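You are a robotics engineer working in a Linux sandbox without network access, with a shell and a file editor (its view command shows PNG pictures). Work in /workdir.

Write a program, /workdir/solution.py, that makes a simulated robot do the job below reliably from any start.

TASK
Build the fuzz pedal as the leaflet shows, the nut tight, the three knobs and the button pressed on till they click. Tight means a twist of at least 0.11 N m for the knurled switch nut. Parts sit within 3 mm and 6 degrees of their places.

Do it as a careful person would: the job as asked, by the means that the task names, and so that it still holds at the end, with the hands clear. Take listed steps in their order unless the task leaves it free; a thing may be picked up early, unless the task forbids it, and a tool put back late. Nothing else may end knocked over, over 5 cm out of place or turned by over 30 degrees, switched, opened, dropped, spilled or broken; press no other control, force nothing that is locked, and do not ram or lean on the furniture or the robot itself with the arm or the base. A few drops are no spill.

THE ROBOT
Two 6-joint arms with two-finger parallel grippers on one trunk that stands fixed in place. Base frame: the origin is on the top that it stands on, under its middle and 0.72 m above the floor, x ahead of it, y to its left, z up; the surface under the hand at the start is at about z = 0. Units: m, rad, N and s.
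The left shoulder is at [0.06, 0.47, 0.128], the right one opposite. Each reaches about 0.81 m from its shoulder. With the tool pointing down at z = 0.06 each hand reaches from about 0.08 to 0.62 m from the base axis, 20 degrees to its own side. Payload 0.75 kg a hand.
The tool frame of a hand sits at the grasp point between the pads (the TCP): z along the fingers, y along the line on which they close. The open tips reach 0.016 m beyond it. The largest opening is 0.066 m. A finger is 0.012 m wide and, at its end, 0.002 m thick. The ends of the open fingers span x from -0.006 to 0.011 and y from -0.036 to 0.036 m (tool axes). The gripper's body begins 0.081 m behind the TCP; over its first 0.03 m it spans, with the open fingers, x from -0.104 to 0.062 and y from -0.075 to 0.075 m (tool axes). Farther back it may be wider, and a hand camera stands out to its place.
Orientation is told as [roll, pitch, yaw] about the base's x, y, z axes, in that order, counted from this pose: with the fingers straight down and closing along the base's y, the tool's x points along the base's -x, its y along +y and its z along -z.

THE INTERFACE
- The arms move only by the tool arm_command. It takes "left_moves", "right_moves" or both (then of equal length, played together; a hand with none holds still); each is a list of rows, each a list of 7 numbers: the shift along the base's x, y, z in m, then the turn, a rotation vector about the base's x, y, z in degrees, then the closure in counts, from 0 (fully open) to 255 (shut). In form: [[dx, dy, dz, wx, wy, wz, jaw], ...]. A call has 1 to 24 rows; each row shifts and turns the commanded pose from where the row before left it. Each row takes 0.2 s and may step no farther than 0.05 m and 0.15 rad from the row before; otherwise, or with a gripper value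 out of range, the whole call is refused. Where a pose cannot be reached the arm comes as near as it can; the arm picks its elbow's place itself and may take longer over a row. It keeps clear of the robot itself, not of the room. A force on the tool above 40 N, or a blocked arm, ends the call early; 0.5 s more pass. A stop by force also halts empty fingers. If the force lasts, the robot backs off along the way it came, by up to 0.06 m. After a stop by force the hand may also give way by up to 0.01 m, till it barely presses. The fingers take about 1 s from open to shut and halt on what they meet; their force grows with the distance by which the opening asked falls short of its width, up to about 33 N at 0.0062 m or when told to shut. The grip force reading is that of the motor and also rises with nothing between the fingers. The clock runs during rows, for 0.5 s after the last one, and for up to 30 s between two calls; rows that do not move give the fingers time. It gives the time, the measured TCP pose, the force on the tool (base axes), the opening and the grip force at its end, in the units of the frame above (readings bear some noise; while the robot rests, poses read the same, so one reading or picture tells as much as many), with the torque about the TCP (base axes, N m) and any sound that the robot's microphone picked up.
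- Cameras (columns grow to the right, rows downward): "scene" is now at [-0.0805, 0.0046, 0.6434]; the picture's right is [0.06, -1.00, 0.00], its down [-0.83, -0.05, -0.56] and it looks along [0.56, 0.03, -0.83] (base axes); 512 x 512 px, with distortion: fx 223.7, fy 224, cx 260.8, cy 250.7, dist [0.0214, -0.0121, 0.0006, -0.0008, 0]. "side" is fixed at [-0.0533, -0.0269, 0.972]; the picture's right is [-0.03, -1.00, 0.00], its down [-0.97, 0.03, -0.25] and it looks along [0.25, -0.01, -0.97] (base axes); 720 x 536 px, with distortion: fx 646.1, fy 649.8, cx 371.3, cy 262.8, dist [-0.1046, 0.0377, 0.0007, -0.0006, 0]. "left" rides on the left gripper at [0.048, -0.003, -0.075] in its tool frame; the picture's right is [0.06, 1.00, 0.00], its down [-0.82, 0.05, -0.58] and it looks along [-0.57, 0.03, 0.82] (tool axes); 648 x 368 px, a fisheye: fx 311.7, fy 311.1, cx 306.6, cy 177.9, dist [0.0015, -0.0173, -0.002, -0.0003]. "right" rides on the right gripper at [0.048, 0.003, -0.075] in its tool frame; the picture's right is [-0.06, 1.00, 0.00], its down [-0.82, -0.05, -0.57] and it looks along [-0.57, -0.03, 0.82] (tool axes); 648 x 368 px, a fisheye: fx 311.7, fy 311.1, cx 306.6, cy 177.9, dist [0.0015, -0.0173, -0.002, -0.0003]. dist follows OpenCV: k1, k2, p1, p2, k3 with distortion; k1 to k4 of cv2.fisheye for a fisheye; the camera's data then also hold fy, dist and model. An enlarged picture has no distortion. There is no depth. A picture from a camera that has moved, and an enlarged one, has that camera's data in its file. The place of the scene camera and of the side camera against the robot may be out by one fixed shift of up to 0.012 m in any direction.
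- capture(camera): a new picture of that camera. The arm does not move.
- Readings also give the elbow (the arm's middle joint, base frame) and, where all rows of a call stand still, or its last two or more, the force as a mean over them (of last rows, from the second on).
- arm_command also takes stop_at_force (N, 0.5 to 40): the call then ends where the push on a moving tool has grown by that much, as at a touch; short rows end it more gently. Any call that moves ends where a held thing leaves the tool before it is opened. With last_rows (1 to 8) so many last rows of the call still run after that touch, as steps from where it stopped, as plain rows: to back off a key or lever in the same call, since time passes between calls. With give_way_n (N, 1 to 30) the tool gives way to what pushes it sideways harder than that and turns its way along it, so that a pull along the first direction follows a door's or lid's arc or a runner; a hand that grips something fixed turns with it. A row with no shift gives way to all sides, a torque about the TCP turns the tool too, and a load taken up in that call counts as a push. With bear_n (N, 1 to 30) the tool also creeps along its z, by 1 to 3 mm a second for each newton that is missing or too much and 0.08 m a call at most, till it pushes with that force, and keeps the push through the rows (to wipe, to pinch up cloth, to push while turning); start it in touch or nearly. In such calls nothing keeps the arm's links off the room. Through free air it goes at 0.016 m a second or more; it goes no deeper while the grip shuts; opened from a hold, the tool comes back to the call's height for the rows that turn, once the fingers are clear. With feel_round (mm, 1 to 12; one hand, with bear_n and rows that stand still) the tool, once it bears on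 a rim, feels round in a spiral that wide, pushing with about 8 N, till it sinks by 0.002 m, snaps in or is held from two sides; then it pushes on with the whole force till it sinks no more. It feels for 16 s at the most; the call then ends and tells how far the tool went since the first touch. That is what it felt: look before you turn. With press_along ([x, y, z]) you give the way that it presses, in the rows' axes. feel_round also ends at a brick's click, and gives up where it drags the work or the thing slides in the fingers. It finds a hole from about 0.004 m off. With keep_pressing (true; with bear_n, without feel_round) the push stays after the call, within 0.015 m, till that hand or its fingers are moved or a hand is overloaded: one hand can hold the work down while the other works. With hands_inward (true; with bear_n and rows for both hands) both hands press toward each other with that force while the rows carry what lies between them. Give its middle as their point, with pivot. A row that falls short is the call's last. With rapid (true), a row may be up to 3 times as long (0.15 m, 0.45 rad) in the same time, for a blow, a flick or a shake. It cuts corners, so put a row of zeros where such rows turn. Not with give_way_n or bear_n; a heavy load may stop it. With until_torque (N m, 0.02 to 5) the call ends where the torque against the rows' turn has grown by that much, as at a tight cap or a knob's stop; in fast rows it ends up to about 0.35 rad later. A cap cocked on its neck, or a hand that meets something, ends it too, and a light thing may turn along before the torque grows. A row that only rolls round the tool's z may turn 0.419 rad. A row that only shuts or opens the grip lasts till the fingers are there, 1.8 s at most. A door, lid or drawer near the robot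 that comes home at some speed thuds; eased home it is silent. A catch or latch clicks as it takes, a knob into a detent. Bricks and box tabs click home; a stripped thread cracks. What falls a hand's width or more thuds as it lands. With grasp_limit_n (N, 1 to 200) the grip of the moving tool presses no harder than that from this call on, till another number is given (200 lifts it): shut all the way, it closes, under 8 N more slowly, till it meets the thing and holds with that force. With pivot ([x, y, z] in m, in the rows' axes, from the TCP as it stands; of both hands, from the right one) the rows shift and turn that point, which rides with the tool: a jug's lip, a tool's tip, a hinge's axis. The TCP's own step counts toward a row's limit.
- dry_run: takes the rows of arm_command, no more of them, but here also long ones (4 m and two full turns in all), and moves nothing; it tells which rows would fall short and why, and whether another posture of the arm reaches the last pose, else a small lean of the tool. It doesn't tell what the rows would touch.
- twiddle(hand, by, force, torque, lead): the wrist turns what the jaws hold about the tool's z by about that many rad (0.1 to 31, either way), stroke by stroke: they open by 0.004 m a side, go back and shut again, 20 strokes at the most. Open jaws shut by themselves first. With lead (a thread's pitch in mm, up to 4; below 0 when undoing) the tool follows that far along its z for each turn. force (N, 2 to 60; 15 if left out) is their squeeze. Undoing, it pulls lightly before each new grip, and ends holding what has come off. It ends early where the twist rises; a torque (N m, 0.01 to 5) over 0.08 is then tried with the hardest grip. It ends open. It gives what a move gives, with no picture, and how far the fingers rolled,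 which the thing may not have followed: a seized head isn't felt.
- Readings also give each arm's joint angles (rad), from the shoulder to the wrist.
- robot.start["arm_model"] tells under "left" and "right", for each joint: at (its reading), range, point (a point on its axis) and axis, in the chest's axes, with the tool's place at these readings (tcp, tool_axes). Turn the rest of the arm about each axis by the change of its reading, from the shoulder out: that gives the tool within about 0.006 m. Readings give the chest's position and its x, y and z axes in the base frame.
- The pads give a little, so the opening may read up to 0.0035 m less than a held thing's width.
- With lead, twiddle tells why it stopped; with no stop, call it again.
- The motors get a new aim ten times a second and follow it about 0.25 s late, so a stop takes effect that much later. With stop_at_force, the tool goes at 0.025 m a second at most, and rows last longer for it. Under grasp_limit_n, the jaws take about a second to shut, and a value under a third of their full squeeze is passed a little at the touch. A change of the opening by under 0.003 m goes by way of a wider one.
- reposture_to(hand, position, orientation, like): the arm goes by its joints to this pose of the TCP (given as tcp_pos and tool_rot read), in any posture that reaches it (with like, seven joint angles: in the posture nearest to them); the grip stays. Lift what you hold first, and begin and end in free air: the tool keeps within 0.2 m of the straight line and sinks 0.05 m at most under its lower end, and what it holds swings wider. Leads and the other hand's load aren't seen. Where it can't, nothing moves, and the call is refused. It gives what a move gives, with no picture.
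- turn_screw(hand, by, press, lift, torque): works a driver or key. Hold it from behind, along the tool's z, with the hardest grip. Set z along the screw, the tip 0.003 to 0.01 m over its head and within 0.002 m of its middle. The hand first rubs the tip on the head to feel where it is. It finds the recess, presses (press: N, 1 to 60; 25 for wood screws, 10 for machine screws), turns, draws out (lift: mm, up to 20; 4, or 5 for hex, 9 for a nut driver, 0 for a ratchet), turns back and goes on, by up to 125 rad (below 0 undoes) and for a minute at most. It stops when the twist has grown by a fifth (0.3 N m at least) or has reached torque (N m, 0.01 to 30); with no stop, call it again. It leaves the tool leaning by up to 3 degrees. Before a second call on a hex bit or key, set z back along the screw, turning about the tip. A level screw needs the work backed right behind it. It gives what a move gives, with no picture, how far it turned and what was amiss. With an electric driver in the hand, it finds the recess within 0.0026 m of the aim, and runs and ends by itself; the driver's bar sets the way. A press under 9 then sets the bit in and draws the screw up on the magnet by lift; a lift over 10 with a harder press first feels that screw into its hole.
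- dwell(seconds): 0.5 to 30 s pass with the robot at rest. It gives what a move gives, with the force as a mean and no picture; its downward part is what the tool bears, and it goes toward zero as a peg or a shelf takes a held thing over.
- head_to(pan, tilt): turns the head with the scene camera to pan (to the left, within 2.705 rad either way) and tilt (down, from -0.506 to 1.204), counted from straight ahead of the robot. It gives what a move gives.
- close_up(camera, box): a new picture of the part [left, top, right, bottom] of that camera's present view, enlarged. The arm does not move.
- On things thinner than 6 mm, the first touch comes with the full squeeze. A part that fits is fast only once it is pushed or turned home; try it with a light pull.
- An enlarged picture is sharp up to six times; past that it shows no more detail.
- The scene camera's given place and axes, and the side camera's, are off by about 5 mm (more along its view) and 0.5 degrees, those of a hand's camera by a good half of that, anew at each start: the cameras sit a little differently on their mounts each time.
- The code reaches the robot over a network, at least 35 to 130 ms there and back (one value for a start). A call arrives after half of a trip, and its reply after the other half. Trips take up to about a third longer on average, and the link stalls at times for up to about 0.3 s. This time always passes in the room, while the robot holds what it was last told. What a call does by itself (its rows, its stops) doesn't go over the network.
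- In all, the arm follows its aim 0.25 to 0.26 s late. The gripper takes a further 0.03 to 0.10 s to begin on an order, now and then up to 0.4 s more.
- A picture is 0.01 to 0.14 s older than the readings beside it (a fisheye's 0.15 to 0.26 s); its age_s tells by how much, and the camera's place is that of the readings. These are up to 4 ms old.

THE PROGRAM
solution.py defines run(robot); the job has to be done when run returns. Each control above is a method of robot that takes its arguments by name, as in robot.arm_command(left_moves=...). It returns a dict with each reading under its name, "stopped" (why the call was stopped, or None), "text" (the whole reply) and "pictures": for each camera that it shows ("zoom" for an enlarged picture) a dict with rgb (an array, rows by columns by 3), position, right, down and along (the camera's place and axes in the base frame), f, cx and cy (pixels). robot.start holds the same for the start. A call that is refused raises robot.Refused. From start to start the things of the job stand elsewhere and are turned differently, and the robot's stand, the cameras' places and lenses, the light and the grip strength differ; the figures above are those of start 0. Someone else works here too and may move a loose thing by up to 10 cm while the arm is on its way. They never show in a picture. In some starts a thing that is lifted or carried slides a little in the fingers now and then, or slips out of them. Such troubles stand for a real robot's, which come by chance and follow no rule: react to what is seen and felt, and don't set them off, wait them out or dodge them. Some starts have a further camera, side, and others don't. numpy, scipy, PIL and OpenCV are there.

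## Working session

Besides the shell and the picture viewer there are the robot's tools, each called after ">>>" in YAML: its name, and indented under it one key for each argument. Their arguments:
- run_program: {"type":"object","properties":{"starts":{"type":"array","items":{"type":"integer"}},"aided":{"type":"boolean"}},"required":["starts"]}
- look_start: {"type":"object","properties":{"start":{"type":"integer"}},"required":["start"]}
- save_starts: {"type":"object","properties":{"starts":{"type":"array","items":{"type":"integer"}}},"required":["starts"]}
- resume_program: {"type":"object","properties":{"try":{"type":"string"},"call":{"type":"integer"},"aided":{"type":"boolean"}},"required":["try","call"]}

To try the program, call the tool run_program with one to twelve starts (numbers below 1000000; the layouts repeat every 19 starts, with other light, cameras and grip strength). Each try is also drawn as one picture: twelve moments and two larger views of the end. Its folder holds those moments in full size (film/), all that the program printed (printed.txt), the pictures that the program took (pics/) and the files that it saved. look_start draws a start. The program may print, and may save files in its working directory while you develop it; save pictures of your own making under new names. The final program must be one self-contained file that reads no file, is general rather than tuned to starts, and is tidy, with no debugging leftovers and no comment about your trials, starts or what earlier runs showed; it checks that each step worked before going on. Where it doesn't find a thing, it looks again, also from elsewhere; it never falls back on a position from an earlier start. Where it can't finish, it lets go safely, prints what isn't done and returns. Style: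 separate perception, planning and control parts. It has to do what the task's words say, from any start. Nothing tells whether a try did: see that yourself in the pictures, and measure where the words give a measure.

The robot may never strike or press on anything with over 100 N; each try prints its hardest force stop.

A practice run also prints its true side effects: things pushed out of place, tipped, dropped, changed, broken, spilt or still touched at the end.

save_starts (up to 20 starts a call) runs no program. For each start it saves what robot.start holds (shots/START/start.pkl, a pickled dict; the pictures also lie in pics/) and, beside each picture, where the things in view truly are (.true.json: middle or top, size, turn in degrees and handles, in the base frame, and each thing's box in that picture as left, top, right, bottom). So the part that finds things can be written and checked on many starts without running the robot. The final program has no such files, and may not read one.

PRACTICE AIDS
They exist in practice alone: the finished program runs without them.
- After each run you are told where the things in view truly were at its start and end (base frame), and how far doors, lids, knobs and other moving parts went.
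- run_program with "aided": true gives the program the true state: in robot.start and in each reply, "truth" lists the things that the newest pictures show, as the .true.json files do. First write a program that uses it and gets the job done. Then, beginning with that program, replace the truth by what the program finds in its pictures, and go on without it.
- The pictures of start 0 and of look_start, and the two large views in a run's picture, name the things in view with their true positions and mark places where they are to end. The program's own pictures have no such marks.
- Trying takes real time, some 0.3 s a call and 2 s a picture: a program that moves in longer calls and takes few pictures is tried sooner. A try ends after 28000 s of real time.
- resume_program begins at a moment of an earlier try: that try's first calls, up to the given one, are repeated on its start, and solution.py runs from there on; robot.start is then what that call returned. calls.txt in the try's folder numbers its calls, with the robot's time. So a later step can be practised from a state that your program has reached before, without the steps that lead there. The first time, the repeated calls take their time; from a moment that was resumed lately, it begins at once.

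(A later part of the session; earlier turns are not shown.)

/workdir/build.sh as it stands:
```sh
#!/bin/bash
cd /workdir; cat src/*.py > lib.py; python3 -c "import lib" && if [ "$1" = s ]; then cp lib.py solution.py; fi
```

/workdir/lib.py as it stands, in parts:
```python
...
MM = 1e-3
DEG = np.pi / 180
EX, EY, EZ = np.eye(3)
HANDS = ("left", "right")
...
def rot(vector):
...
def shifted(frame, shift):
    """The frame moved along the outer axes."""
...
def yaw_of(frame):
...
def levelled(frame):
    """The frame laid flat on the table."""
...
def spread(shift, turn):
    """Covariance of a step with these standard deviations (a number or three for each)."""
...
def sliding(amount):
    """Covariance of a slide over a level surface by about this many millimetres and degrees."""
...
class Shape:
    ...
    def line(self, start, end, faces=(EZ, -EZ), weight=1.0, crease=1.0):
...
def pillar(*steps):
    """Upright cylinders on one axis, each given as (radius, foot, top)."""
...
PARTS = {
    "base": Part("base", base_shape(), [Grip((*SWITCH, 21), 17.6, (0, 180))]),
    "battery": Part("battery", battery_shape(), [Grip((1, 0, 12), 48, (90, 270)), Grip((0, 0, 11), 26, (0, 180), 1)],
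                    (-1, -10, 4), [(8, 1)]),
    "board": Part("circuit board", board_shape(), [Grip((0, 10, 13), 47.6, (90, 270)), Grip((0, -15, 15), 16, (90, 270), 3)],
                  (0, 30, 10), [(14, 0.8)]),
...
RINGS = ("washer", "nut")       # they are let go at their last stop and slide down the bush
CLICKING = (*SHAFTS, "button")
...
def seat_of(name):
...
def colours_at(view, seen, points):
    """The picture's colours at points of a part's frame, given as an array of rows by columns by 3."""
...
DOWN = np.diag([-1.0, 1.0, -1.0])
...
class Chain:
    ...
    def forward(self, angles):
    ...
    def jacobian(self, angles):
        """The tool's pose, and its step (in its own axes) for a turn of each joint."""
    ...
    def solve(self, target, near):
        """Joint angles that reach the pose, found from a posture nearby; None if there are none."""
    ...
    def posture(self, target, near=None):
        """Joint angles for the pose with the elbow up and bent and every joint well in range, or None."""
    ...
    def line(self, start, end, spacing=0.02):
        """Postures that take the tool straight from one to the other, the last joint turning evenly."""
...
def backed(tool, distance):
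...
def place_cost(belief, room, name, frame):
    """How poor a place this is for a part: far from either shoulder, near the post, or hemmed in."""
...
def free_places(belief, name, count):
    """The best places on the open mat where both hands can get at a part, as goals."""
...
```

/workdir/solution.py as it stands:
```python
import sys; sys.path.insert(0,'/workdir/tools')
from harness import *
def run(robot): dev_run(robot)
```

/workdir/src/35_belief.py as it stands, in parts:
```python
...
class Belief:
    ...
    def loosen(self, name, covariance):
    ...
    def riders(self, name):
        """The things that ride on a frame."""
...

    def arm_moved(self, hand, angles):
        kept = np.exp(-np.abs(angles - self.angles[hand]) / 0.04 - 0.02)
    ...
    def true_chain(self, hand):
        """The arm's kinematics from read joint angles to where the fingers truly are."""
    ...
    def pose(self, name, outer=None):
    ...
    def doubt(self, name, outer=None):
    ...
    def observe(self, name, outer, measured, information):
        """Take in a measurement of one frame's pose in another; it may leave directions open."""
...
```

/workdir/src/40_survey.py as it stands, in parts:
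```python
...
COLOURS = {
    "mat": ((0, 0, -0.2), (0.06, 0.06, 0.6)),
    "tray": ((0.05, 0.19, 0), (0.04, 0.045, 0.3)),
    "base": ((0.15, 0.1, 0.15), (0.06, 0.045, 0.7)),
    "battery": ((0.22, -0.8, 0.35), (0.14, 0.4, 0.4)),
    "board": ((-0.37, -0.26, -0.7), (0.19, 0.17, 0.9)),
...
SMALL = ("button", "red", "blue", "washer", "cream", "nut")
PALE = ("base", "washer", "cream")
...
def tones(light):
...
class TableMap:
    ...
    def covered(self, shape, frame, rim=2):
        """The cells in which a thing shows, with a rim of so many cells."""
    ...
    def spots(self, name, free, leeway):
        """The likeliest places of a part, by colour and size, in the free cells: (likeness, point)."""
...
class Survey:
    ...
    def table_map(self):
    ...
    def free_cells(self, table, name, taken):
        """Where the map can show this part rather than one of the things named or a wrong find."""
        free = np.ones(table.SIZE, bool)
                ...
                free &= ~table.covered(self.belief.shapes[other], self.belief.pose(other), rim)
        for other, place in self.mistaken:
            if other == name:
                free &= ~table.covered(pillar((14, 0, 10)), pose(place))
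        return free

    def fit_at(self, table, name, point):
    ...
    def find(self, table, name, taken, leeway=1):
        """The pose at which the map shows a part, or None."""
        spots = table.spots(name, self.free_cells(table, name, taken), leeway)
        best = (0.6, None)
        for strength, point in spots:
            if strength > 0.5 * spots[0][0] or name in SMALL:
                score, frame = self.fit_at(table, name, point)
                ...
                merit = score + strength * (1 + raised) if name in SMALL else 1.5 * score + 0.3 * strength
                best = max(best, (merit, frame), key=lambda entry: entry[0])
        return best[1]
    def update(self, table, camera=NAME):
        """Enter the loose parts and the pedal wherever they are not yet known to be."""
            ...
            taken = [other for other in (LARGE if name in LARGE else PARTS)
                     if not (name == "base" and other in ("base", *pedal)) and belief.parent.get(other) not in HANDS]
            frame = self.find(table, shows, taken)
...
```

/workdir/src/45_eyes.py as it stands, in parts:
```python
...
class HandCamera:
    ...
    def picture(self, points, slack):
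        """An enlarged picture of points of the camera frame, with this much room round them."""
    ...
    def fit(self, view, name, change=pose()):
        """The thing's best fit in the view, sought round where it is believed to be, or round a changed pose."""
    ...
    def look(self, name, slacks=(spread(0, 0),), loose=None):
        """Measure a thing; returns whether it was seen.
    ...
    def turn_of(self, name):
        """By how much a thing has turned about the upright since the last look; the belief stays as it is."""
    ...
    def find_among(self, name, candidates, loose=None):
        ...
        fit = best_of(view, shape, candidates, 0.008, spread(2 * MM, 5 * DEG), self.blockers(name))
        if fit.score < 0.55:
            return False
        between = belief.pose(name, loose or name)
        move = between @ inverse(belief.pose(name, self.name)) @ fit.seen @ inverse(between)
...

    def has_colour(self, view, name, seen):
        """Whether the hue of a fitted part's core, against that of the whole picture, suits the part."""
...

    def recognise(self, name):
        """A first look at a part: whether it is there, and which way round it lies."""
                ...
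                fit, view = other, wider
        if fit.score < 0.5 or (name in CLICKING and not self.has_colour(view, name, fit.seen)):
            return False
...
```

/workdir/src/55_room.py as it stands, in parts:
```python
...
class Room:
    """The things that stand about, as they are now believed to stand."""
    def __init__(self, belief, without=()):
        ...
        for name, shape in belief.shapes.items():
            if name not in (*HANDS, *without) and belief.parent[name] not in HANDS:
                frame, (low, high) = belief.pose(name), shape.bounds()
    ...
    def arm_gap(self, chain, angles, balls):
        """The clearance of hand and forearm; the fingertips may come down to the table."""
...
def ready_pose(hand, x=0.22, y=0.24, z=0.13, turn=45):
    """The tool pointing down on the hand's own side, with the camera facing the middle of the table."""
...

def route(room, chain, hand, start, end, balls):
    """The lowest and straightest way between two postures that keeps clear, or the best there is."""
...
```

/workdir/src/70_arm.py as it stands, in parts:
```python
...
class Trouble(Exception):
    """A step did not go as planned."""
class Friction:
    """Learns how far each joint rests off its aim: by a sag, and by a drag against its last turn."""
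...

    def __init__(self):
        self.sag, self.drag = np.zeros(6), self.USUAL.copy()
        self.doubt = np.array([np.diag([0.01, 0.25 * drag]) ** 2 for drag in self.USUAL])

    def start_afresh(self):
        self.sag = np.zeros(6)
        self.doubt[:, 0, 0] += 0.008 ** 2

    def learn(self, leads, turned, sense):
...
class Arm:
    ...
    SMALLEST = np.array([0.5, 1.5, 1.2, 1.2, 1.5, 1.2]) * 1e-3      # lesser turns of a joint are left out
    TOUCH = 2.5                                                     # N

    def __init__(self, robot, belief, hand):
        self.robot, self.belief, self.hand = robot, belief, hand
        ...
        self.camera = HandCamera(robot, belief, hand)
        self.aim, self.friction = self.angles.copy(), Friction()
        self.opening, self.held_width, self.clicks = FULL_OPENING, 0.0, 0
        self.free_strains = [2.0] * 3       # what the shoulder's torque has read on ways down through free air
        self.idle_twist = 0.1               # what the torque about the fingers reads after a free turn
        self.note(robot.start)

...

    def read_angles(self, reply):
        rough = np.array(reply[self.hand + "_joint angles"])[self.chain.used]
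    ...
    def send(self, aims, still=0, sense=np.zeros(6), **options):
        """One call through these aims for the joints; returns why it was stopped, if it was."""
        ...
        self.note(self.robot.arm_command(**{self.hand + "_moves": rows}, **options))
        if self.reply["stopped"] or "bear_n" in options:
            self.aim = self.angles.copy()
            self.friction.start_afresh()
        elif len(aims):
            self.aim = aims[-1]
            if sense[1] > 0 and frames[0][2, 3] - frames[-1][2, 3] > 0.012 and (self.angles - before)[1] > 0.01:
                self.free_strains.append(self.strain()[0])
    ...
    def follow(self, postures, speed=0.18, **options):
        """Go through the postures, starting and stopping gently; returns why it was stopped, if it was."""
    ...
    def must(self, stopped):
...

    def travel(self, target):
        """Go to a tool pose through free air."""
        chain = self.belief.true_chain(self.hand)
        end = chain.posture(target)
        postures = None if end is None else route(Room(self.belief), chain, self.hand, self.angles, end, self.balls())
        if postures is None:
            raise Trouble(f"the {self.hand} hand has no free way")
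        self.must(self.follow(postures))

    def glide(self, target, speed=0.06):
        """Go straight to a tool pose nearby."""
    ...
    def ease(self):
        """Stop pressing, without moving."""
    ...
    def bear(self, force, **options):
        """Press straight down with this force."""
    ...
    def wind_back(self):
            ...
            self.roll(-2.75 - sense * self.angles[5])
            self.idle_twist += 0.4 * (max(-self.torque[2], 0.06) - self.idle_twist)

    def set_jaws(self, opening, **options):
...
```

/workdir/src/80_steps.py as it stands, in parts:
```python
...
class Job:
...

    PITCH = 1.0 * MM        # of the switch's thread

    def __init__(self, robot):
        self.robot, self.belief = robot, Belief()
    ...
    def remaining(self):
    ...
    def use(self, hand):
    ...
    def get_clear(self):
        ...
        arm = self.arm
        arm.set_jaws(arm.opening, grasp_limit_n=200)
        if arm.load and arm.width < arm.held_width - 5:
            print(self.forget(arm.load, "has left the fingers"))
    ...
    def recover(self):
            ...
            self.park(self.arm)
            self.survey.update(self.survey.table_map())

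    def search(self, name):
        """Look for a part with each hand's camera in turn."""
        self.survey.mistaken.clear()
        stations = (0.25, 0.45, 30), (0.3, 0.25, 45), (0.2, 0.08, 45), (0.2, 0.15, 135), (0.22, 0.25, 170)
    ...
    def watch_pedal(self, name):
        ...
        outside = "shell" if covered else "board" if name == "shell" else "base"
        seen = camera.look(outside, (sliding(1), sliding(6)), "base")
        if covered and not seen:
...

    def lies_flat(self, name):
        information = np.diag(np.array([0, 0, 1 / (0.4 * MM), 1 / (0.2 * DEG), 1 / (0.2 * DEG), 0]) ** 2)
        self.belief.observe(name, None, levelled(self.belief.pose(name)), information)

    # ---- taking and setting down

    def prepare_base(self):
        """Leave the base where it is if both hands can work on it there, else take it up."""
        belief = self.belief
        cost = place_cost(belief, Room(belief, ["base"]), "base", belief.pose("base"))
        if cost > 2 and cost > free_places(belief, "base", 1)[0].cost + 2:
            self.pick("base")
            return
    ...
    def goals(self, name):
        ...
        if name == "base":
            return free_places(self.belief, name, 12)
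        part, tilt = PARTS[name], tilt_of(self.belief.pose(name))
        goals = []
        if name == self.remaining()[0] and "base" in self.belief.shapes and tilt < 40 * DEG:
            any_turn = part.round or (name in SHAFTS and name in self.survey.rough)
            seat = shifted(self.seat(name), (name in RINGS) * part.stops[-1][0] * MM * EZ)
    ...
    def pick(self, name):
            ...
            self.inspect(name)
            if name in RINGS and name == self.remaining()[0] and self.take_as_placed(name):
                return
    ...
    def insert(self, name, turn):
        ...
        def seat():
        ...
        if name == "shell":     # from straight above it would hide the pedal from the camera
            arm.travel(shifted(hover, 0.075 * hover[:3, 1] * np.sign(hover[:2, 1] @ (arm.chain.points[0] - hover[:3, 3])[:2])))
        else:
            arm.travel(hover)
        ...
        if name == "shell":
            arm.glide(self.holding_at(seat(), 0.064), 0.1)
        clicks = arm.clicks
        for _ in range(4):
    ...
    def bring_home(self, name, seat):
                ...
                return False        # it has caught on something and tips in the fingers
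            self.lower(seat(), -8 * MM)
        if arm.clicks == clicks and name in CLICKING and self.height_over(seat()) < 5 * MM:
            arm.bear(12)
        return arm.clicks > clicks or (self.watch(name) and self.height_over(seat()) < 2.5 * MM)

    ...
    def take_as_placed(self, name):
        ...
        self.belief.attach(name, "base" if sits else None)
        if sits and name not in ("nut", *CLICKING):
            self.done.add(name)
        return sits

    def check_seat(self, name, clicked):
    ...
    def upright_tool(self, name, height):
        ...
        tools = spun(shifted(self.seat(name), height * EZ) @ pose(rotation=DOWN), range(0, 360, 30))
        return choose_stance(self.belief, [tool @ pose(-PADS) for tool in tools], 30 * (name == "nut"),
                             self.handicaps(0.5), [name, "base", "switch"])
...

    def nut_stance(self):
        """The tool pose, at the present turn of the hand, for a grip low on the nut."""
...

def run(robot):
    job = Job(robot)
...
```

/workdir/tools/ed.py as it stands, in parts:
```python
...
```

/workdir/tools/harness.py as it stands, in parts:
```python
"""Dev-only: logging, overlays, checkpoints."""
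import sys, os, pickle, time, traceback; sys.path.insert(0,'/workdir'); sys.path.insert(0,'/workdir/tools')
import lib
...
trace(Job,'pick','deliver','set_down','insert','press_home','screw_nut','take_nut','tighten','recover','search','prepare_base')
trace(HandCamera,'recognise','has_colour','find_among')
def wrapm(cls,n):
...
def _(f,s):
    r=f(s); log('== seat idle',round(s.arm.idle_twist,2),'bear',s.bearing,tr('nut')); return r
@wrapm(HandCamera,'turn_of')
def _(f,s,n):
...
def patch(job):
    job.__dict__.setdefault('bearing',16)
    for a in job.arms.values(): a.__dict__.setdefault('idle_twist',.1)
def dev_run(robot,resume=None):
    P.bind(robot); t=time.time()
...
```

```bash
cd /workdir && cat > /tmp/e.py <<'E'
import sys; sys.path.insert(0,'/workdir/tools')
from ed import *
# ---- arm
sub('src/70_arm.py',
('''    def __init__(self):
        self.sag, self.drag = np.zeros(6), self.USUAL.copy()
''','''    def __init__(self, sag):
        self.sag, self.drag = sag, self.USUAL.copy()
'''),
('''    def start_afresh(self):
        self.sag = np.zeros(6)
        self.doubt[:, 0, 0] += 0.008 ** 2
''','''    def unsettle(self):
        self.doubt[:, 0, 0] += (0.5 * self.USUAL) ** 2
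'''),
('''    TOUCH = 2.5                                                     # N
''','''    TOUCH = 2.5                                                     # N
    GIVE = 0.5 * MM                                                 # of the arm, for each newton on the hand
'''),
('''        self.aim, self.friction = self.angles.copy(), Friction()
''','''        self.aim = self.first_aim()
        self.friction = Friction(self.aim - self.angles)
'''),
('''        self.idle_twist = 0.1               # what the torque about the fingers reads after a free turn
''',''),
('''    def read_angles(self, reply):''','''    def first_aim(self):
        """What the joints are told at the start: the hand sags from a pose that points straight down."""
        tool = self.chain.forward(self.angles)
        upright = np.abs(tool[:3, :3] - DOWN).max() < 0.05
        return self.chain.solve(pose(tool[:3, 3] + 9 * MM * EZ, DOWN if upright else tool[:3, :3]), self.angles)

    def crept(self, force):
        """What the joints are told after the robot has let the hand creep down till it bears with this force."""
        tool, slopes = self.chain.jacobian(self.aim)
        rising = tool[2, :3] @ slopes[:3]
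        lead = rising @ (self.aim - self.angles - self.friction.sag)
        depth = lead + np.abs(rising) @ self.friction.drag + (force + 5) * self.GIVE
        return self.aim - depth * np.linalg.solve(slopes, np.r_[tool[2, :3], 0, 0, 0])

    def read_angles(self, reply):'''),
('''        if self.reply["stopped"] or "bear_n" in options:
            self.aim = self.angles.copy()
            self.friction.start_afresh()
        elif len(aims):
            self.aim = aims[-1]
''','''        self.aim = aims[-1] if len(aims) else self.aim
        if self.reply["stopped"] or "bear_n" in options:
            self.aim = self.angles.copy() if self.reply["stopped"] else self.crept(options["bear_n"])
            self.friction.unsettle()
        elif len(aims):
'''),
('''            self.idle_twist += 0.4 * (max(-self.torque[2], 0.06) - self.idle_twist)
''',''),
('''    def travel(self, target):
        """Go to a tool pose through free air."""
        chain = self.belief.true_chain(self.hand)
        end = chain.posture(target)
        postures = None if end is None else route(Room(self.belief), chain, self.hand, self.angles, end, self.balls())
        if postures is None:
            raise Trouble(f"the {self.hand} hand has no free way")
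        self.must(self.follow(postures))
''','''    def travel(self, *targets):
        """Go through free air to a tool pose; of several, to the first that has room round it."""
        chain, room, balls = self.belief.true_chain(self.hand), Room(self.belief), self.balls()
        ends = [end for end in map(chain.posture, targets) if end is not None]
        for end in sorted(ends, key=lambda end: -min(room.arm_gap(chain, end, balls), 0.012)):
            postures = route(room, chain, self.hand, self.angles, end, balls)
            if postures is not None:
                self.must(self.follow(postures))
                return
        raise Trouble(f"the {self.hand} hand has no free way")
'''))
# ---- room
sub('src/55_room.py',
("if name not in (*HANDS, *without) and belief.parent[name] not in HANDS:","if name not in without and not belief.goes_with_hand(name):"))
between('src/55_room.py','def route(',None,'''def byways(chain, hand, start, end):
    """Lists of postures through which the arm may get from one posture to another, the plainest first."""
    ends = [chain.forward(angles) for angles in (start, end)]
    top = max(frame[2, 3] for frame in ends)
    detours = [None, *itertools.product((0.5, 0, 1), ((0.2, 0.2), (0.22, 0.05)))]      # share of the roll made, and place
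    for detour, rise in itertools.product(detours, (None, 0.0, 0.025, 0.05, 0.09)):
        stops = [start, end]
        if rise is not None:
            stops[1:1] = [chain.solve(shifted(frame, (top + rise - frame[2, 3]) * EZ), angles)
                          for frame, angles in zip(ends, (start, end))]
        if detour is not None:
            middle = chain.posture(ready_pose(hand, *detour[1], max(top + (rise or 0), 0.09)))
            roll = start[5] + detour[0] * (end[5] - start[5])
            stops.insert(len(stops) // 2, None if middle is None else np.r_[middle[:5], roll])
        if all(stop is not None for stop in stops):
            legs = [chain.line(a, b) for a, b in zip(stops, stops[1:])]
            if all(leg is not None for leg in legs):
                yield sum(legs, [])


def route(room, chain, hand, start, end, balls):
    """The plainest way between two postures that keeps well clear, else the best that touches nothing, else None.

    Near its ends a way need be no clearer than they are.
    """
    places = np.array([chain.forward(angles)[:3, 3] for angles in (start, end)])
    end_gaps = np.array([room.arm_gap(chain, angles, balls) for angles in (start, end)])
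    best = (-np.inf, None)
    for postures in byways(chain, hand, start, end) if end_gaps[1] > -3 * MM else ():
        gaps = np.array([room.arm_gap(chain, angles, balls) for angles in postures])
        away = np.array([np.linalg.norm(chain.forward(angles)[:3, 3] - places, axis=1) for angles in postures])
        eased = (end_gaps + 0.4 * np.maximum(away - 0.03, 0)).min(1)
        margin = (gaps - np.minimum(eased - 1 * MM, 0.015)).min()
        if margin >= 0:
            return postures
        if np.all(gaps > np.minimum(eased - 3 * MM, 0)):
            best = max(best, (margin, postures), key=lambda entry: entry[0])
    return best[1]


''')
sub('src/35_belief.py',
('''    def arm_moved(self''','''    def goes_with_hand(self, name):
        return name is not None and (name in HANDS or self.goes_with_hand(self.parent[name]))

    def arm_moved(self'''))
# ---- survey
sub('src/40_survey.py',
('''show this part rather than one of the things named or a wrong find."""''','''show this part rather than one of the things named."""'''),
('''        for other, place in self.mistaken:
            if other == name:
                free &= ~table.covered(pillar((14, 0, 10)), pose(place))
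        return free
''','''        return free

    def mistakes_at(self, name, point):
        return sum(other == name and np.hypot(*(place - point)[:2]) < 0.025 for other, place in self.mistaken)
'''),
('''        best = (0.6, None)
        for strength, point in spots:
            if strength > 0.5 * spots[0][0] or name in SMALL:''','''        strongest = max((strength for strength, point in spots if not self.mistakes_at(name, point)), default=0)
        best = (0.6, None)
        for strength, point in spots:
            if strength > 0.5 * strongest or name in SMALL:'''),
("best = max(best, (merit, frame), key","best = max(best, (merit - 0.55 * self.mistakes_at(name, frame[:3, 3]), frame), key"),
("and belief.parent.get(other) not in HANDS]","and belief.parent.get(other) not in HANDS]"))
# ---- eyes
between('src/45_eyes.py','    def has_colour(','    def recognise(','''    def colour_of(self, view, name, seen):
        """The knob or button whose hue a fitted part has, against that of the whole picture."""
        shape = self.belief.shapes[name]
        points = shape.middle() + 0.92 * (shape.samples[None, :, :3] - shape.middle())
        hues = tones(np.log(colours_at(view, seen, points) + 10))[0] - np.median(tones(np.log(view.rgb[::8, ::8] + 10.0)), (0, 1))
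        errors = np.array([np.linalg.norm((hues - COLOURS[other][0])[:, :2], axis=1) for other in CLICKING])
        votes = np.bincount(errors.argmin(0), minlength=len(CLICKING))
        return CLICKING[np.argmax(votes * [0.25 if other in PALE else 1 for other in CLICKING])]     # glare pales any colour

''')
sub('src/45_eyes.py',
("(name in CLICKING and not self.has_colour(view, name, fit.seen))","(name in CLICKING and self.colour_of(view, name, fit.seen) != name)"),
("if fit.score < 0.55:\n            return False\n        between","if fit.score < 0.6:\n            return False\n        between"))
# ---- steps
sub('src/80_steps.py',
('''            self.survey.update(self.survey.table_map())

    def search''','''            self.survey.update(self.survey.table_map())
        if "base" in self.belief.shapes and "shell" not in self.done and self.base_lies_badly():
            self.done.discard("base")

    def search'''),
('''seen = camera.look(outside, (sliding(1), sliding(6)), "base")''','''seen = camera.look(outside, (sliding(1), sliding(6), spread(4 * MM, 4 * DEG)), "base")'''),
('''    def lies_flat(self, name):
        information = np.diag(np.array([0, 0, 1 / (0.4 * MM), 1 / (0.2 * DEG), 1 / (0.2 * DEG), 0]) ** 2)
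        self.belief.observe(name, None, levelled(self.belief.pose(name)), information)
''','''    def lies_flat(self, name, under=None, height=0.0):
        information = np.diag(np.array([0, 0, 1 / (0.4 * MM), 1 / (0.2 * DEG), 1 / (0.2 * DEG), 0]) ** 2)
        self.belief.observe(name, under, shifted(levelled(self.belief.pose(name, under)), height * EZ), information)
'''),
('''    def prepare_base(self):
        """Leave the base where it is if both hands can work on it there, else take it up."""
        belief = self.belief
        cost = place_cost(belief, Room(belief, ["base"]), "base", belief.pose("base"))
        if cost > 2 and cost > free_places(belief, "base", 1)[0].cost + 2:
''','''    def base_lies_badly(self):
        belief = self.belief
        cost = place_cost(belief, Room(belief, ["base", *belief.riders("base")]), "base", belief.pose("base"))
        return cost > 2 and cost > free_places(belief, "base", 1)[0].cost + 2

    def prepare_base(self):
        """Leave the base where it is if both hands can work on it there, else take it up."""
        belief = self.belief
        if self.base_lies_badly():
'''),
('''if name in RINGS and name == self.remaining()[0] and self.take_as_placed(name):''','''if name not in ("base", *CLICKING) and name == self.remaining()[0] and self.take_as_placed(name):'''),
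('''            arm.travel(shifted(hover, 0.075 * hover[:3, 1] * np.sign(hover[:2, 1] @ (arm.chain.points[0] - hover[:3, 3])[:2])))
''','''            aside = 0.075 * hover[:3, 1] * np.sign(hover[:2, 1] @ (arm.chain.points[0] - hover[:3, 3])[:2])
            arm.travel(*(shifted(hover, side * aside + rise * EZ) for rise in (0, 0.025) for side in (1, -1)))
'''),
('''            arm.glide(self.holding_at(seat(), 0.064), 0.1)
''','''            arm.travel(self.holding_at(seat(), 0.066))
'''),
('''            self.lower(seat(), -8 * MM)
        if arm.clicks == clicks and name in CLICKING''','''            self.lower(seat(), -8 * MM)
        if name in ("battery", "shell") and self.watch(name) and self.height_over(seat()) > 2 * MM:
            arm.bear(8, feel_round=2)       # it stands on one of the base's ribs
        if arm.clicks == clicks and name in CLICKING'''),
('''        if sits and name not in ("nut", *CLICKING):
            self.done.add(name)
''','''        if sits and name not in ("nut", *CLICKING):
            self.lies_flat(name, "base", PARTS[name].seat[2] * MM)
            self.done.add(name)
'''))
between('src/80_steps.py','    def nut_stance(','def run(robot)','''    def nut_stance(self, height):
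        """The tool pose, at the present turn of the hand, this far over a grip on the nut."""
        place = np.r_[self.seat("nut")[:2, 3], self.belief.pose("nut")[2, 3] + 0.018 + height]
        return pose(place, rot(yaw_of(self.arm.tool @ pose(rotation=DOWN)) * EZ) @ DOWN)

    def take_nut(self):
        """From above the nut, wind the wrist back and grip it; returns how high it stands over its seat."""
        arm, belief = self.arm, self.belief
        arm.wind_back()
        self.find_pedal("nut")
        belief.loosen("nut", spread(np.array([0, 0, 1]) * MM, 0))
        if not self.watch("nut"):
            raise Trouble("the nut is not to be seen")
        if self.misfit("nut")[1] < 6.5 * MM:    # it is round the bush
            centred = seat_of("nut") @ pose(rotation=rot(yaw_of(belief.local["nut"]) * EZ))
            belief.observe("nut", "base", centred, np.diag(np.array([1, 1, 0, 0, 0, 0]) / (0.2 * MM) ** 2))
        arm.settle(self.nut_stance(0.01), 2 * MM, 8 * MM, 2 * DEG)
        arm.glide(self.nut_stance(0.001))
        self.watch("nut")
        arm.settle(self.nut_stance(0), 0.8 * MM, 1.0 * MM, 1.0 * DEG, tries=6)
        arm.set_jaws(0)
        self.check_nut_grip()
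        return self.misfit("nut")[1]

    def check_nut_grip(self):
        if abs(self.arm.width - PARTS["nut"].grips[0].width + 1.5) > 2.5:
            raise Trouble("the nut is not well between the fingers")

    def leave_nut(self):
        """Open the fingers and lift them over the nut."""
        arm = self.arm
        arm.ease()
        arm.set_jaws(self.ROUND_NUT)
        arm.glide(shifted(arm.tool, 0.014 * EZ))

    def screw_nut(self):
        """Run the nut down its thread and tighten it.

        Rubbing can pass for the twist of a tight nut, and the gap under it is too fine to go by
        alone, so the strokes go on till three signs from the two have come together.
        """
        hand, tool = self.upright_tool("nut", 0.016)
        arm, signs = self.use(hand), 0
        arm.opening = self.ROUND_NUT
        arm.travel(backed(tool, 0.025))
        for _ in range(18):
            gap = self.take_nut()
            if gap > 1.0 * MM:
                arm.roll(min(5.4, 2 * np.pi * (gap - 0.3 * MM) / self.PITCH), bear_n=3)
            else:
                signs += int(self.tighten()) + int(gap < 0)
            self.leave_nut()
            if signs >= 3:
                self.done.add("nut")
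                arm.glide(shifted(arm.tool, 0.03 * EZ))
                self.find_pedal("nut")
                return
        raise Trouble("the nut does not run down")

    def tighten(self):
        """One stroke in short steps, bearing down so that the pedal stays put; returns whether the nut held fast."""
        arm, bearing = self.arm, {"bear_n": self.bearing, "keep_pressing": True}
        arm.send([], still=8, **bearing)
        twists, fast = [0.0], False
        while not fast and len(twists) < 15 and not arm.roll(0.3, 0.06, **bearing):
            self.check_nut_grip()
            twists.append(arm.torque[2])
            lasting = min(twists[-2:])
            fast = lasting > 0.3
            if not fast and lasting > 0.17 and arm.camera.turn_of("shell") > 8 * DEG:
                fast, self.bearing = lasting > 0.23, min(self.bearing + 4, 28)
                break
        arm.send([], still=3, bear_n=2)
        return fast


''')
sub('src/80_steps.py',("    PITCH = 1.0 * MM        # of the switch's thread\n","    PITCH = 1.0 * MM        # of the switch's thread\n    ROUND_NUT = 34          # mm, the opening with which the fingers come down round the nut\n"),
("30 * (name == \"nut\")","self.ROUND_NUT * (name == \"nut\")"))
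sub('tools/harness.py',("'recognise','has_colour','find_among'","'recognise','find_among'"),
("log('== seat idle',round(s.arm.idle_twist,2),'bear',s.bearing,tr('nut'))","log('== seat fast',r,'bear',s.bearing,tr('nut'))"),
("    for a in job.arms.values(): a.__dict__.setdefault('idle_twist',.1)\n",""),
("@wrapm(HandCamera,'turn_of')","""@wrapm(HandCamera,'colour_of')
def _(f,s,v,n,seen):
    r=f(s,v,n,seen); log('   colour',n,r); return r
@wrapm(Arm,'roll')
def _(f,s,*a,**k):
    r=f(s,*a,**k)
    try: log('   roll',round(a[0],2),'Tz',s.torque[2],'nut',(P.truth[TRUE['nut']]['yaw']-P.truth[TRUE['base']]['yaw'])%360,'base',P.truth[TRUE['base']]['yaw'],P.truth[TRUE['base']]['centre'])
    except KeyError: pass
    return r
@wrapm(HandCamera,'turn_of')"""))
E
python3 /tmp/e.py && tools/sol.sh && grep -h "feel_round" runs/0[23]*/log.txt | grep -o "w [0-9.]* [0-9.]* .*" | cut -c1-260 | awk 'NR%4==0' | head -6
```

```text
w 57.3 32.8 stopped in row 10 (left hand): it sank and bears again, or is held from two sides; the commanded pose is now the measured one the left tool went since the first touch: [0.0009, 0.0001, -0.0108] | stopped in row 10 (left hand): it sank and bears aga
```

```bash
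cd /workdir && python3 - <<'E'
import sys; sys.path.insert(0,'tools')
from ed import *
sub('src/80_steps.py',("        arm.set_jaws(arm.opening, grasp_limit_n=200)\n","        arm.ease()\n"))
E
tools/sol.sh
```

```text
(no output)
```

>>> run_program:
  starts: [7,10,12,14,15,16]
  aided: true

```text
start 7: the program ran to its end; ended at 659 s after 487 calls; force stops 0; side effects: none; picture: runs/032_start7/film.png
truly, at the start (base frame, m): pedal base middle [0.178, 0.052, 0.029], turned 90.0 degrees; block battery middle [0.088, 0.135, 0.009], turned -50.0 degrees; circuit board middle [0.408, 0.085, 0.017], turned -43.0 degrees; pedal shell middle [0.386, 0.374, 0.022], turned 46.0 degrees; nylon washer middle [0.26, -0.07, 0.017], turned -90.0 degrees; knurled switch nut middle [0.348, 0.004, 0.004], turned -123.0 degrees; footswitch button middle [0.363, -0.078, 0.011], turned 101.0 degrees; blue pedal knob middle [0.202, -0.136, 0.008], turned 125.0 degrees; red pedal knob middle [0.212, 0.119, 0.008], turned -166.0 degrees; cream pedal knob middle [0.297, -0.262, 0.008], turned 99.0 degrees; boom microphone middle [0.48, -0.12, 0.287], turned 90.0 degrees; knob board middle [0.29, -0.125, 0.008], turned -90.0 degrees; case board middle [0.345, 0.278, 0.008], turned -110.0 degrees; pedal leaflet middle [0.604, 0.03, 0.133], turned -90.0 degrees; pickup leaflet middle [0.604, 0.455, 0.133], turned -90.0 degrees
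truly, at the end (base frame, m): pedal base middle [0.202, 0.085, 0.029], turned 24.0 degrees; block battery middle [0.205, 0.076, 0.014], turned 24.0 degrees; circuit board middle [0.19, 0.113, 0.028], turned 23.0 degrees; pedal shell middle [0.202, 0.086, 0.019], turned 23.0 degrees; nylon washer middle [0.217, 0.05, 0.035], turned 17.0 degrees; knurled switch nut middle [0.218, 0.05, 0.04], turned 13.0 degrees; footswitch button middle [0.363, -0.078, 0.011], turned 101.0 degrees; blue pedal knob middle [0.202, -0.136, 0.008], turned 125.0 degrees; red pedal knob middle [0.227, 0.126, 0.008], turned -156.0 degrees; cream pedal knob middle [0.297, -0.262, 0.008], turned 99.0 degrees; case board middle [0.345, 0.278, 0.008], turned -110.0 degrees; pickup leaflet middle [0.604, 0.455, 0.133], turned -90.0 degrees; knob board middle [0.29, -0.125, 0.008], turned -90.0 degrees; boom microphone middle [0.48, -0.12, 0.287], turned 90.0 degrees
[33] the battery is not where it was seen
[124] the left hand was stopped in row 9 (left hand): the held thing left the tool
[125] the shell has left the fingers
[398] the nut is not well between the fingers
[428] the nut is not well between the fingers
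[454] the nut is not well between the fingers
[483] the nut is not well between the fingers
dev abort
calls 487 t 659 real 861

start 10: the program ran to its end; ended at 818 s after 558 calls; force stops 0; side effects: none; picture: runs/032_start10/film.png
truly, at the start (base frame, m): pedal base middle [0.317, 0.095, 0.029], turned 97.0 degrees; block battery middle [0.199, 0.125, 0.009], turned -19.0 degrees; circuit board middle [0.459, 0.234, 0.021], turned -79.0 degrees; pedal shell middle [0.297, 0.379, 0.022], turned 82.0 degrees; nylon washer middle [0.26, -0.07, 0.017], turned -90.0 degrees; knurled switch nut middle [0.144, 0.002, 0.004], turned -174.0 degrees; footswitch button middle [0.356, 0.023, 0.006], turned -26.0 degrees; blue pedal knob middle [0.087, -0.142, 0.008], turned -48.0 degrees; red pedal knob middle [0.332, -0.268, 0.008], turned -45.0 degrees; cream pedal knob middle [0.474, -0.16, 0.008], turned -25.0 degrees; boom microphone middle [0.48, -0.12, 0.287], turned 90.0 degrees; knob board middle [0.29, -0.125, 0.008], turned -90.0 degrees; case board middle [0.333, 0.31, 0.008], turned -79.0 degrees; pedal leaflet middle [0.604, 0.03, 0.133], turned -90.0 degrees; pickup leaflet middle [0.604, 0.455, 0.133], turned -90.0 degrees
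truly, at the end (base frame, m): pedal base middle [0.233, 0.019, 0.029], turned 90.0 degrees; block battery middle [0.242, 0.018, 0.014], turned 89.0 degrees; circuit board middle [0.203, 0.019, 0.028], turned 90.0 degrees; pedal shell middle [0.234, 0.019, 0.019], turned 89.0 degrees; nylon washer middle [0.273, 0.019, 0.035], turned -10.0 degrees; knurled switch nut middle [0.272, 0.019, 0.04], turned 135.0 degrees; footswitch button middle [0.272, 0.019, 0.056], turned -41.0 degrees; blue pedal knob middle [0.217, 0.019, 0.043], turned 90.0 degrees; red pedal knob middle [0.193, 0.003, 0.043], turned 91.0 degrees; cream pedal knob middle [0.193, 0.035, 0.043], turned 90.0 degrees; case board middle [0.333, 0.31, 0.008], turned -79.0 degrees; pickup leaflet middle [0.604, 0.455, 0.133], turned -90.0 degrees; knob board middle [0.29, -0.125, 0.008], turned -90.0 degrees; boom microphone middle [0.48, -0.12, 0.287], turned 90.0 degrees
[558] the pedal is built
calls 558 t 818 real 998

start 12: the program ran to its end; ended at 462 s after 199 calls; force stops 0; side effects: none; picture: runs/032_start12/film.png
truly, at the start (base frame, m): pedal base middle [0.098, 0.104, 0.029], turned 115.0 degrees; block battery middle [0.31, -0.021, 0.009], turned -54.0 degrees; circuit board middle [0.167, -0.008, 0.017], turned 180.0 degrees; pedal shell middle [0.318, 0.334, 0.021], turned -66.0 degrees; nylon washer middle [0.16, -0.07, 0.017], turned -90.0 degrees; knurled switch nut middle [0.161, -0.27, 0.004], turned -133.0 degrees; footswitch button middle [0.307, -0.266, 0.006], turned -71.0 degrees; blue pedal knob middle [0.233, 0.034, 0.008], turned -97.0 degrees; red pedal knob middle [0.301, 0.121, 0.008], turned -46.0 degrees; cream pedal knob middle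 [0.198, 0.048, 0.008], turned 165.0 degrees; boom microphone middle [0.38, -0.12, 0.287], turned 90.0 degrees; pedal leaflet middle [0.504, 0.03, 0.133], turned -90.0 degrees; case board middle [0.215, 0.289, 0.008], turned -90.0 degrees; knob board middle [0.19, -0.125, 0.008], turned -90.0 degrees; pickup leaflet middle [0.504, 0.455, 0.133], turned -90.0 degrees
truly, at the end (base frame, m): pedal base middle [0.173, 0.081, 0.037], turned 88.0 degrees; block battery middle [0.309, -0.022, 0.009], turned -53.0 degrees; circuit board middle [0.165, -0.009, 0.017], turned -180.0 degrees; pedal shell middle [0.318, 0.334, 0.021], turned -66.0 degrees; nylon washer middle [0.16, -0.07, 0.017], turned -90.0 degrees; knurled switch nut middle [0.161, -0.27, 0.004], turned -133.0 degrees; footswitch button middle [0.307, -0.266, 0.006], turned -71.0 degrees; blue pedal knob middle [0.313, 0.124, 0.008], turned -149.0 degrees; red pedal knob middle [0.319, 0.142, 0.008], turned 25.0 degrees; cream pedal knob middle [0.196, 0.048, 0.008], turned 164.0 degrees; case board middle [0.215, 0.289, 0.008], turned -90.0 degrees; pickup leaflet middle [0.504, 0.455, 0.133], turned -90.0 degrees; boom microphone middle [0.38, -0.12, 0.287], turned 90.0 degrees; knob board middle [0.19, -0.125, 0.008], turned -90.0 degrees
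[48] the base is not where it was seen
[62] the right hand has no free way
[99] the right hand has no free way
[115] the base is not where it was seen
[131] the base is not where it was seen
[157] the right hand has no free way
[195] the right hand has no free way
dev abort
calls 199 t 462 real 588

start 14: the program ran to its end; ended at 196 s after 121 calls; force stops 0; side effects: none; picture: runs/032_start14/film.png
truly, at the start (base frame, m): pedal base middle [0.14, 0.016, 0.029], turned 93.0 degrees; block battery middle [0.351, 0.147, 0.009], turned -118.0 degrees; circuit board middle [0.325, -0.066, 0.017], turned -62.0 degrees; pedal shell middle [0.132, 0.202, 0.022], turned -23.0 degrees; nylon washer middle [0.15, -0.12, 0.017], turned -86.0 degrees; knurled switch nut middle [0.292, -0.214, 0.004], turned 29.0 degrees; footswitch button middle [0.141, -0.191, 0.014], turned 42.0 degrees; blue pedal knob middle [0.086, -0.053, 0.008], turned -82.0 degrees; red pedal knob middle [0.223, 0.099, 0.008], turned 120.0 degrees; cream pedal knob middle [0.114, -0.288, 0.008], turned 163.0 degrees; boom microphone middle [0.38, -0.17, 0.287], turned 90.0 degrees; pedal leaflet middle [0.504, -0.02, 0.133], turned -90.0 degrees; case board middle [0.205, 0.23, 0.008], turned -90.0 degrees; knob board middle [0.183, -0.173, 0.008], turned -86.0 degrees; pickup leaflet middle [0.504, 0.405, 0.133], turned -90.0 degrees
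truly, at the end (base frame, m): 
[85] the right hand has no free way
[96] the right hand has no free way
[107] the right hand has no free way
[118] the right hand has no free way
dev abort
calls 121 t 196 real 263

start 15: the program ran to its end; ended at 0 s after 0 calls; force stops 0; side effects: none; picture: runs/032_start15/film.png
truly, at the start (base frame, m): pedal base middle [0.342, -0.034, 0.029], turned -94.0 degrees; block battery middle [0.17, -0.107, 0.009], turned -126.0 degrees; circuit board middle [0.255, -0.187, 0.031], turned 164.0 degrees; pedal shell middle [0.422, 0.207, 0.02], turned 74.0 degrees; nylon washer middle [0.263, -0.161, 0.017], turned -88.0 degrees; knurled switch nut middle [0.323, -0.343, 0.004], turned 16.0 degrees; footswitch button middle [0.271, -0.368, 0.006], turned -54.0 degrees; blue pedal knob middle [0.413, -0.132, 0.008], turned 14.0 degrees; red pedal knob middle [0.167, 0.018, 0.008], turned -145.0 degrees; cream pedal knob middle [0.069, -0.18, 0.008], turned 164.0 degrees; boom microphone middle [0.48, -0.22, 0.287], turned 90.0 degrees; knob board middle [0.29, -0.225, 0.008], turned -90.0 degrees; case board middle [0.306, 0.218, 0.008], turned -107.0 degrees; pedal leaflet middle [0.604, -0.07, 0.133], turned -90.0 degrees
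truly, at the end (base frame, m): pedal base middle [0.342, -0.034, 0.029], turned -94.0 degrees; block battery middle [0.17, -0.107, 0.009], turned -126.0 degrees; circuit board middle [0.255, -0.187, 0.031], turned 164.0 degrees; pedal shell middle [0.422, 0.207, 0.02], turned 74.0 degrees; nylon washer middle [0.263, -0.161, 0.017], turned -88.0 degrees; knurled switch nut middle [0.323, -0.343, 0.004], turned 16.0 degrees; footswitch button middle [0.271, -0.368, 0.006], turned -54.0 degrees; blue pedal knob middle [0.413, -0.132, 0.008], turned 14.0 degrees; red pedal knob middle [0.167, 0.018, 0.008], turned -145.0 degrees; cream pedal knob middle [0.069, -0.18, 0.008], turned 164.0 degrees; boom microphone middle [0.48, -0.22, 0.287], turned 90.0 degrees; knob board middle [0.29, -0.225, 0.008], turned -90.0 degrees; case board middle [0.306, 0.218, 0.008], turned -107.0 degrees; pedal leaflet middle [0.604, -0.07, 0.133], turned -90.0 degrees
Traceback (most recent call last):
  File "/workdir/tools/harness.py", line 162, in dev_run
    else: lib.run(P)
          ~~~~~~~^^^
  File "/workdir/lib.py", line 2320, in run
    job = Job(robot)
  File "/workdir/lib.py", line 1802, in __init__
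    self.arms = {hand: Arm(robot, self.belief, hand) for hand in HANDS}
                       ~~~^^^^^^^^^^^^^^^^^^^^^^^^^^
  File "/workdir/lib.py", line 1615, in __init__
    self.friction = Friction(self.aim - self.angles)
                             ~~~~~~~~~^~~~~~~~~~~~~
TypeError: unsupported operand type(s) for -: 'NoneType' and 'float'

calls 0 t 0 real 0

start 16: the program ran to its end; ended at 158 s after 68 calls; force stops 0; side effects: none; picture: runs/032_start16/film.png
truly, at the start (base frame, m): pedal base middle [0.431, -0.035, 0.029], turned 87.0 degrees; block battery middle [0.263, 0.067, 0.009], turned 119.0 degrees; circuit board middle [0.186, 0.256, 0.021], turned -133.0 degrees; pedal shell middle [0.37, 0.384, 0.022], turned -48.0 degrees; nylon washer middle [0.26, -0.07, 0.017], turned -90.0 degrees; knurled switch nut middle [0.268, 0.122, 0.004], turned 1.0 degrees; footswitch button middle [0.207, 0.093, 0.006], turned -164.0 degrees; blue pedal knob middle [0.1, 0.055, 0.008], turned 102.0 degrees; red pedal knob middle [0.114, -0.11, 0.008], turned 129.0 degrees; cream pedal knob middle [0.28, -0.127, 0.016], turned 0.0 degrees; boom microphone middle [0.48, -0.12, 0.287], turned 90.0 degrees; knob board middle [0.29, -0.125, 0.008], turned -90.0 degrees; case board middle [0.312, 0.297, 0.008], turned -100.0 degrees; pedal leaflet middle [0.604, 0.03, 0.133], turned -90.0 degrees; pickup leaflet middle [0.604, 0.455, 0.133], turned -90.0 degrees
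truly, at the end (base frame, m): pedal base middle [0.431, -0.035, 0.029], turned 87.0 degrees; block battery middle [0.263, 0.067, 0.009], turned 119.0 degrees; circuit board middle [0.186, 0.256, 0.021], turned -133.0 degrees; pedal shell middle [0.37, 0.384, 0.022], turned -48.0 degrees; nylon washer middle [0.26, -0.07, 0.017], turned -90.0 degrees; knurled switch nut middle [0.268, 0.122, 0.004], turned 1.0 degrees; footswitch button middle [0.207, 0.093, 0.006], turned -164.0 degrees; blue pedal knob middle [0.1, 0.055, 0.008], turned 102.0 degrees; red pedal knob middle [0.114, -0.11, 0.008], turned 129.0 degrees; cream pedal knob middle [0.28, -0.127, 0.016], turned 0.0 degrees; case board middle [0.312, 0.297, 0.008], turned -100.0 degrees; pickup leaflet middle [0.604, 0.455, 0.133], turned -90.0 degrees; knob board middle [0.29, -0.125, 0.008], turned -90.0 degrees; boom microphone middle [0.48, -0.12, 0.287], turned 90.0 degrees
[21] the base cannot be taken as it seems to lie
[36] the base cannot be taken as it seems to lie
[50] the base cannot be taken as it seems to lie
[64] the base cannot be taken as it seems to lie
dev abort
calls 68 t 158 real 227
```

```bash
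cd /workdir; f() { W=140 tools/lg.sh "$@" | grep -v -e survey -e push | sed -E 's/ sd \[.*//; s/ F \[[^]]*\]//' ; }; grep -E "roll|<< take_nut|PRINT|== seat fast|turn of" runs/032_start10/log.txt | awk '{printf "%s | ", $0} NR%4==0{print ""}' | sed -E 's/ +/ /g; s/base [-0-9.]+ \[[^]]*\]//g' | cut -c1-200 | head -16; echo; grep -E "<< take_nut|PRINT|== seat|roll 5|roll [1-4]" runs/032_start7/log.txt | sed -E 's/ +/ /g' | tail -22;  f 032_start7 388 398
```

```text
[253] roll -1.07 Tz 0.01 nut 127.0  | [262] << take_nut 5.72 | [263] roll 5.4 Tz 0.07 nut 179.0  | [267] roll -5.39 Tz -0.03 nut 178.0  | 
[277] << take_nut 4.84 | [278] roll 5.4 Tz 0.08 nut 233.0  | [282] roll -5.39 Tz -0.02 nut 233.0  | [289] << take_nut 4.1 | 
[290] roll 5.4 Tz 0.07 nut 282.0  | [294] roll -5.38 Tz 0.0 nut 281.0  | [302] << take_nut 3.07 | [303] roll 5.4 Tz 0.0 nut 338.0  | 
[307] roll -5.38 Tz 0.05 nut 338.0  | [314] << take_nut 2.45 | [315] roll 5.4 Tz 0.07 nut 28.0  | [319] roll -5.4 Tz -0.01 nut 27.0  | 
[327] << take_nut 1.52 | [328] roll 5.4 Tz 0.07 nut 81.0  | [332] roll -5.38 Tz -0.01 nut 80.0  | [342] << take_nut 0.53 | 
[344] roll 0.3 Tz 0.04 nut 57.0  | [345] roll 0.3 Tz -0.01 nut 40.0  | [346] roll 0.3 Tz 0.06 nut 23.0  | [347] roll 0.3 Tz 0.07 nut 5.0  | 
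[348] roll 0.3 Tz 0.11 nut 348.0  | [349] roll 0.3 Tz 0.16 nut 332.0  | [350] roll 0.3 Tz 0.19 nut 315.0  | [351] roll 0.3 Tz 0.2 nut 298.0  | 
[352] turn of shell 2.4 | [353] roll 0.3 Tz 0.23 nut 282.0  | [354] turn of shell 2.9 | [355] roll 0.3 Tz 0.23 nut 266.0  | 
[356] turn of shell 3.1 | [357] roll 0.3 Tz 0.24 nut 249.0  | [358] turn of shell 3.4 | [359] roll 0.3 Tz 0.22 nut 232.0  | 
[360] turn of shell 3.6 | [361] roll 0.3 Tz 0.25 nut 215.0  | [362] turn of shell 3.6 | [363] roll 0.3 Tz 0.29 nut 197.0  | 
[364] turn of shell 3.5 | [365] == seat fast False bear 16 true [ -0.7 -0. 1.5 0. 0. -165. ] tilt 0 | [369] roll -4.19 Tz -0.05 nut 194.0  | [377] << take_nut 0.07 | 
[379] roll 0.3 Tz 0.17 nut 169.0  | [380] roll 0.3 Tz 0.21 nut 152.0  | [381] roll 0.3 Tz 0.25 nut 135.0  | [382] turn of shell 0.8 | 
[383] roll 0.3 Tz 0.22 nut 119.0  | [384] turn of shell 1.2 | [385] roll 0.3 Tz 0.29 nut 102.0  | [386] turn of shell 1.6 | 
[387] roll 0.3 Tz 0.37 nut 85.0  | [388] turn of shell 1.9 | [389] roll 0.3 Tz 0.33 nut 68.0  | [390] == seat fast True bear 16 true [-0.4 -0. 0.5 0. 0. 67. ] tilt 0 | 
[394] roll -2.08 Tz 0.06 nut 67.0  | [401] << take_nut -0.56 | [403] roll 0.3 Tz 0.39 nut 62.0  | [404] roll 0.3 Tz 0.34 nut 46.0  | 
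[405] == seat fast True bear 16 true [ 0.3 -0. 0.5 0. 0. 45. ] tilt 0 | [558] PRINT the pedal is built | 

[274] << take_nut 4.81
[275] roll 5.4 Tz 0.09 nut 242.0 base 91.0 [0.179, 0.051, 0.029]
[288] << take_nut 3.49
[289] roll 5.4 Tz 0.06 nut 302.0 base 91.0 [0.178, 0.052, 0.029]
[301] << take_nut 3.2
[302] roll 5.4 Tz 0.05 nut 349.0 base 93.0 [0.177, 0.054, 0.029]
[316] << take_nut 2.36
[317] roll 5.4 Tz 0.1 nut 48.0 base 93.0 [0.177, 0.055, 0.029]
[329] << take_nut 1.38
[330] roll 5.4 Tz 0.04 nut 96.0 base 94.0 [0.177, 0.056, 0.029]
[343] << take_nut 0.82
[359] == seat fast False bear 16 true [ -0.4 -0. 1.5 0. 0. -131. ] tilt 0
[372] << take_nut 1.2
[373] roll 5.4 Tz 0.39 nut 16.0 base 28.0 [0.197, 0.091, 0.029]
[389] << take_nut -0.45
[398] PRINT the nut is not well between the fingers
[423] << take_nut -0.59
[428] PRINT the nut is not well between the fingers
[450] << take_nut -0.69
[454] PRINT the nut is not well between the fingers
[478] << take_nut -0.38
[483] PRINT the nut is not well between the fingers
[388] t=536 l 3 [0.7 0.7 -1.9] p [214.3 60.8 54.9] Tz 0.0 w 34.2 0.0 
[389] t=537 l 1 [0. 0. 0.] p [214.5 60.9 54.8] Tz 0.01 w 19.6 32.7 
[389] << take_nut -0.45
[389] >> tighten
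[390] t=539 l 8 [0. 0. 0.] {'bear_n': 16, 'keep_pressing': True} p [214.3 60.2 53.1] Tz -0.01 w 19.6 33.1 
[391] t=541 l 5 [0. -0. 0.] {'bear_n': 16, 'keep_pressing': True} p [214.4 57.8 53.3] Tz 0.24 w 18.9 32.4 
[391] roll 0.3 Tz 0.24 nut 16.0 base 27.0 [0.196, 0.092, 0.029]
[392] t=543 l 5 [0. -0. 0.] {'bear_n': 16, 'keep_pressing': True} p [212.8 55.3 53.7] Tz 0.34 w 19.0 33.1 
[392] roll 0.3 Tz 0.34 nut 14.0 base 27.0 [0.196, 0.092, 0.029]
[393] fit shell 0.63 101 chi 16 f514 innov [-0.3 -1.4 3.4 4.9 -6.3 0.4]
[393] turn of shell 0.4
[394] t=545 l 5 [0. -0. 0.] {'bear_n': 16, 'keep_pressing': True} p [209.8 54.1 53.8] Tz 0.25 w 18.2 33.3 
[394] roll 0.3 Tz 0.25 nut 13.0 base 27.0 [0.196, 0.092, 0.029]
[395] fit shell 0.73 107 chi 0 f528 innov [0.2 -1.4 -0.2 0.2 0.6 -0.5]
[395] turn of shell 0.5
[396] t=547 l 5 [0. -0. 0.] {'bear_n': 16, 'keep_pressing': True} p [208.8 55.3 53.8] Tz 0.45 w 18.2 32.6 
[396] roll 0.3 Tz 0.45 nut 358.0 base 27.0 [0.197, 0.091, 0.029]
[397] fit shell 0.72 101 chi 0 f542 innov [0.8 -1.9 -0.2 0.3 0.6 -1.1]
[397] turn of shell 1.1
[398] t=549 l 5 [-0. -0. 0.] {'bear_n': 16, 'keep_pressing': True} p [206.3 57.3 53.2] Tz 0.12 w 15.6 32.9 
[398] roll 0.3 Tz 0.12 nut 351.0 base 27.0 [0.197, 0.091, 0.029]
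[398] !! trouble Trouble('the nut is not well between the fingers')
[398] PRINT the nut is not well between the fingers
[398] >> recover
```

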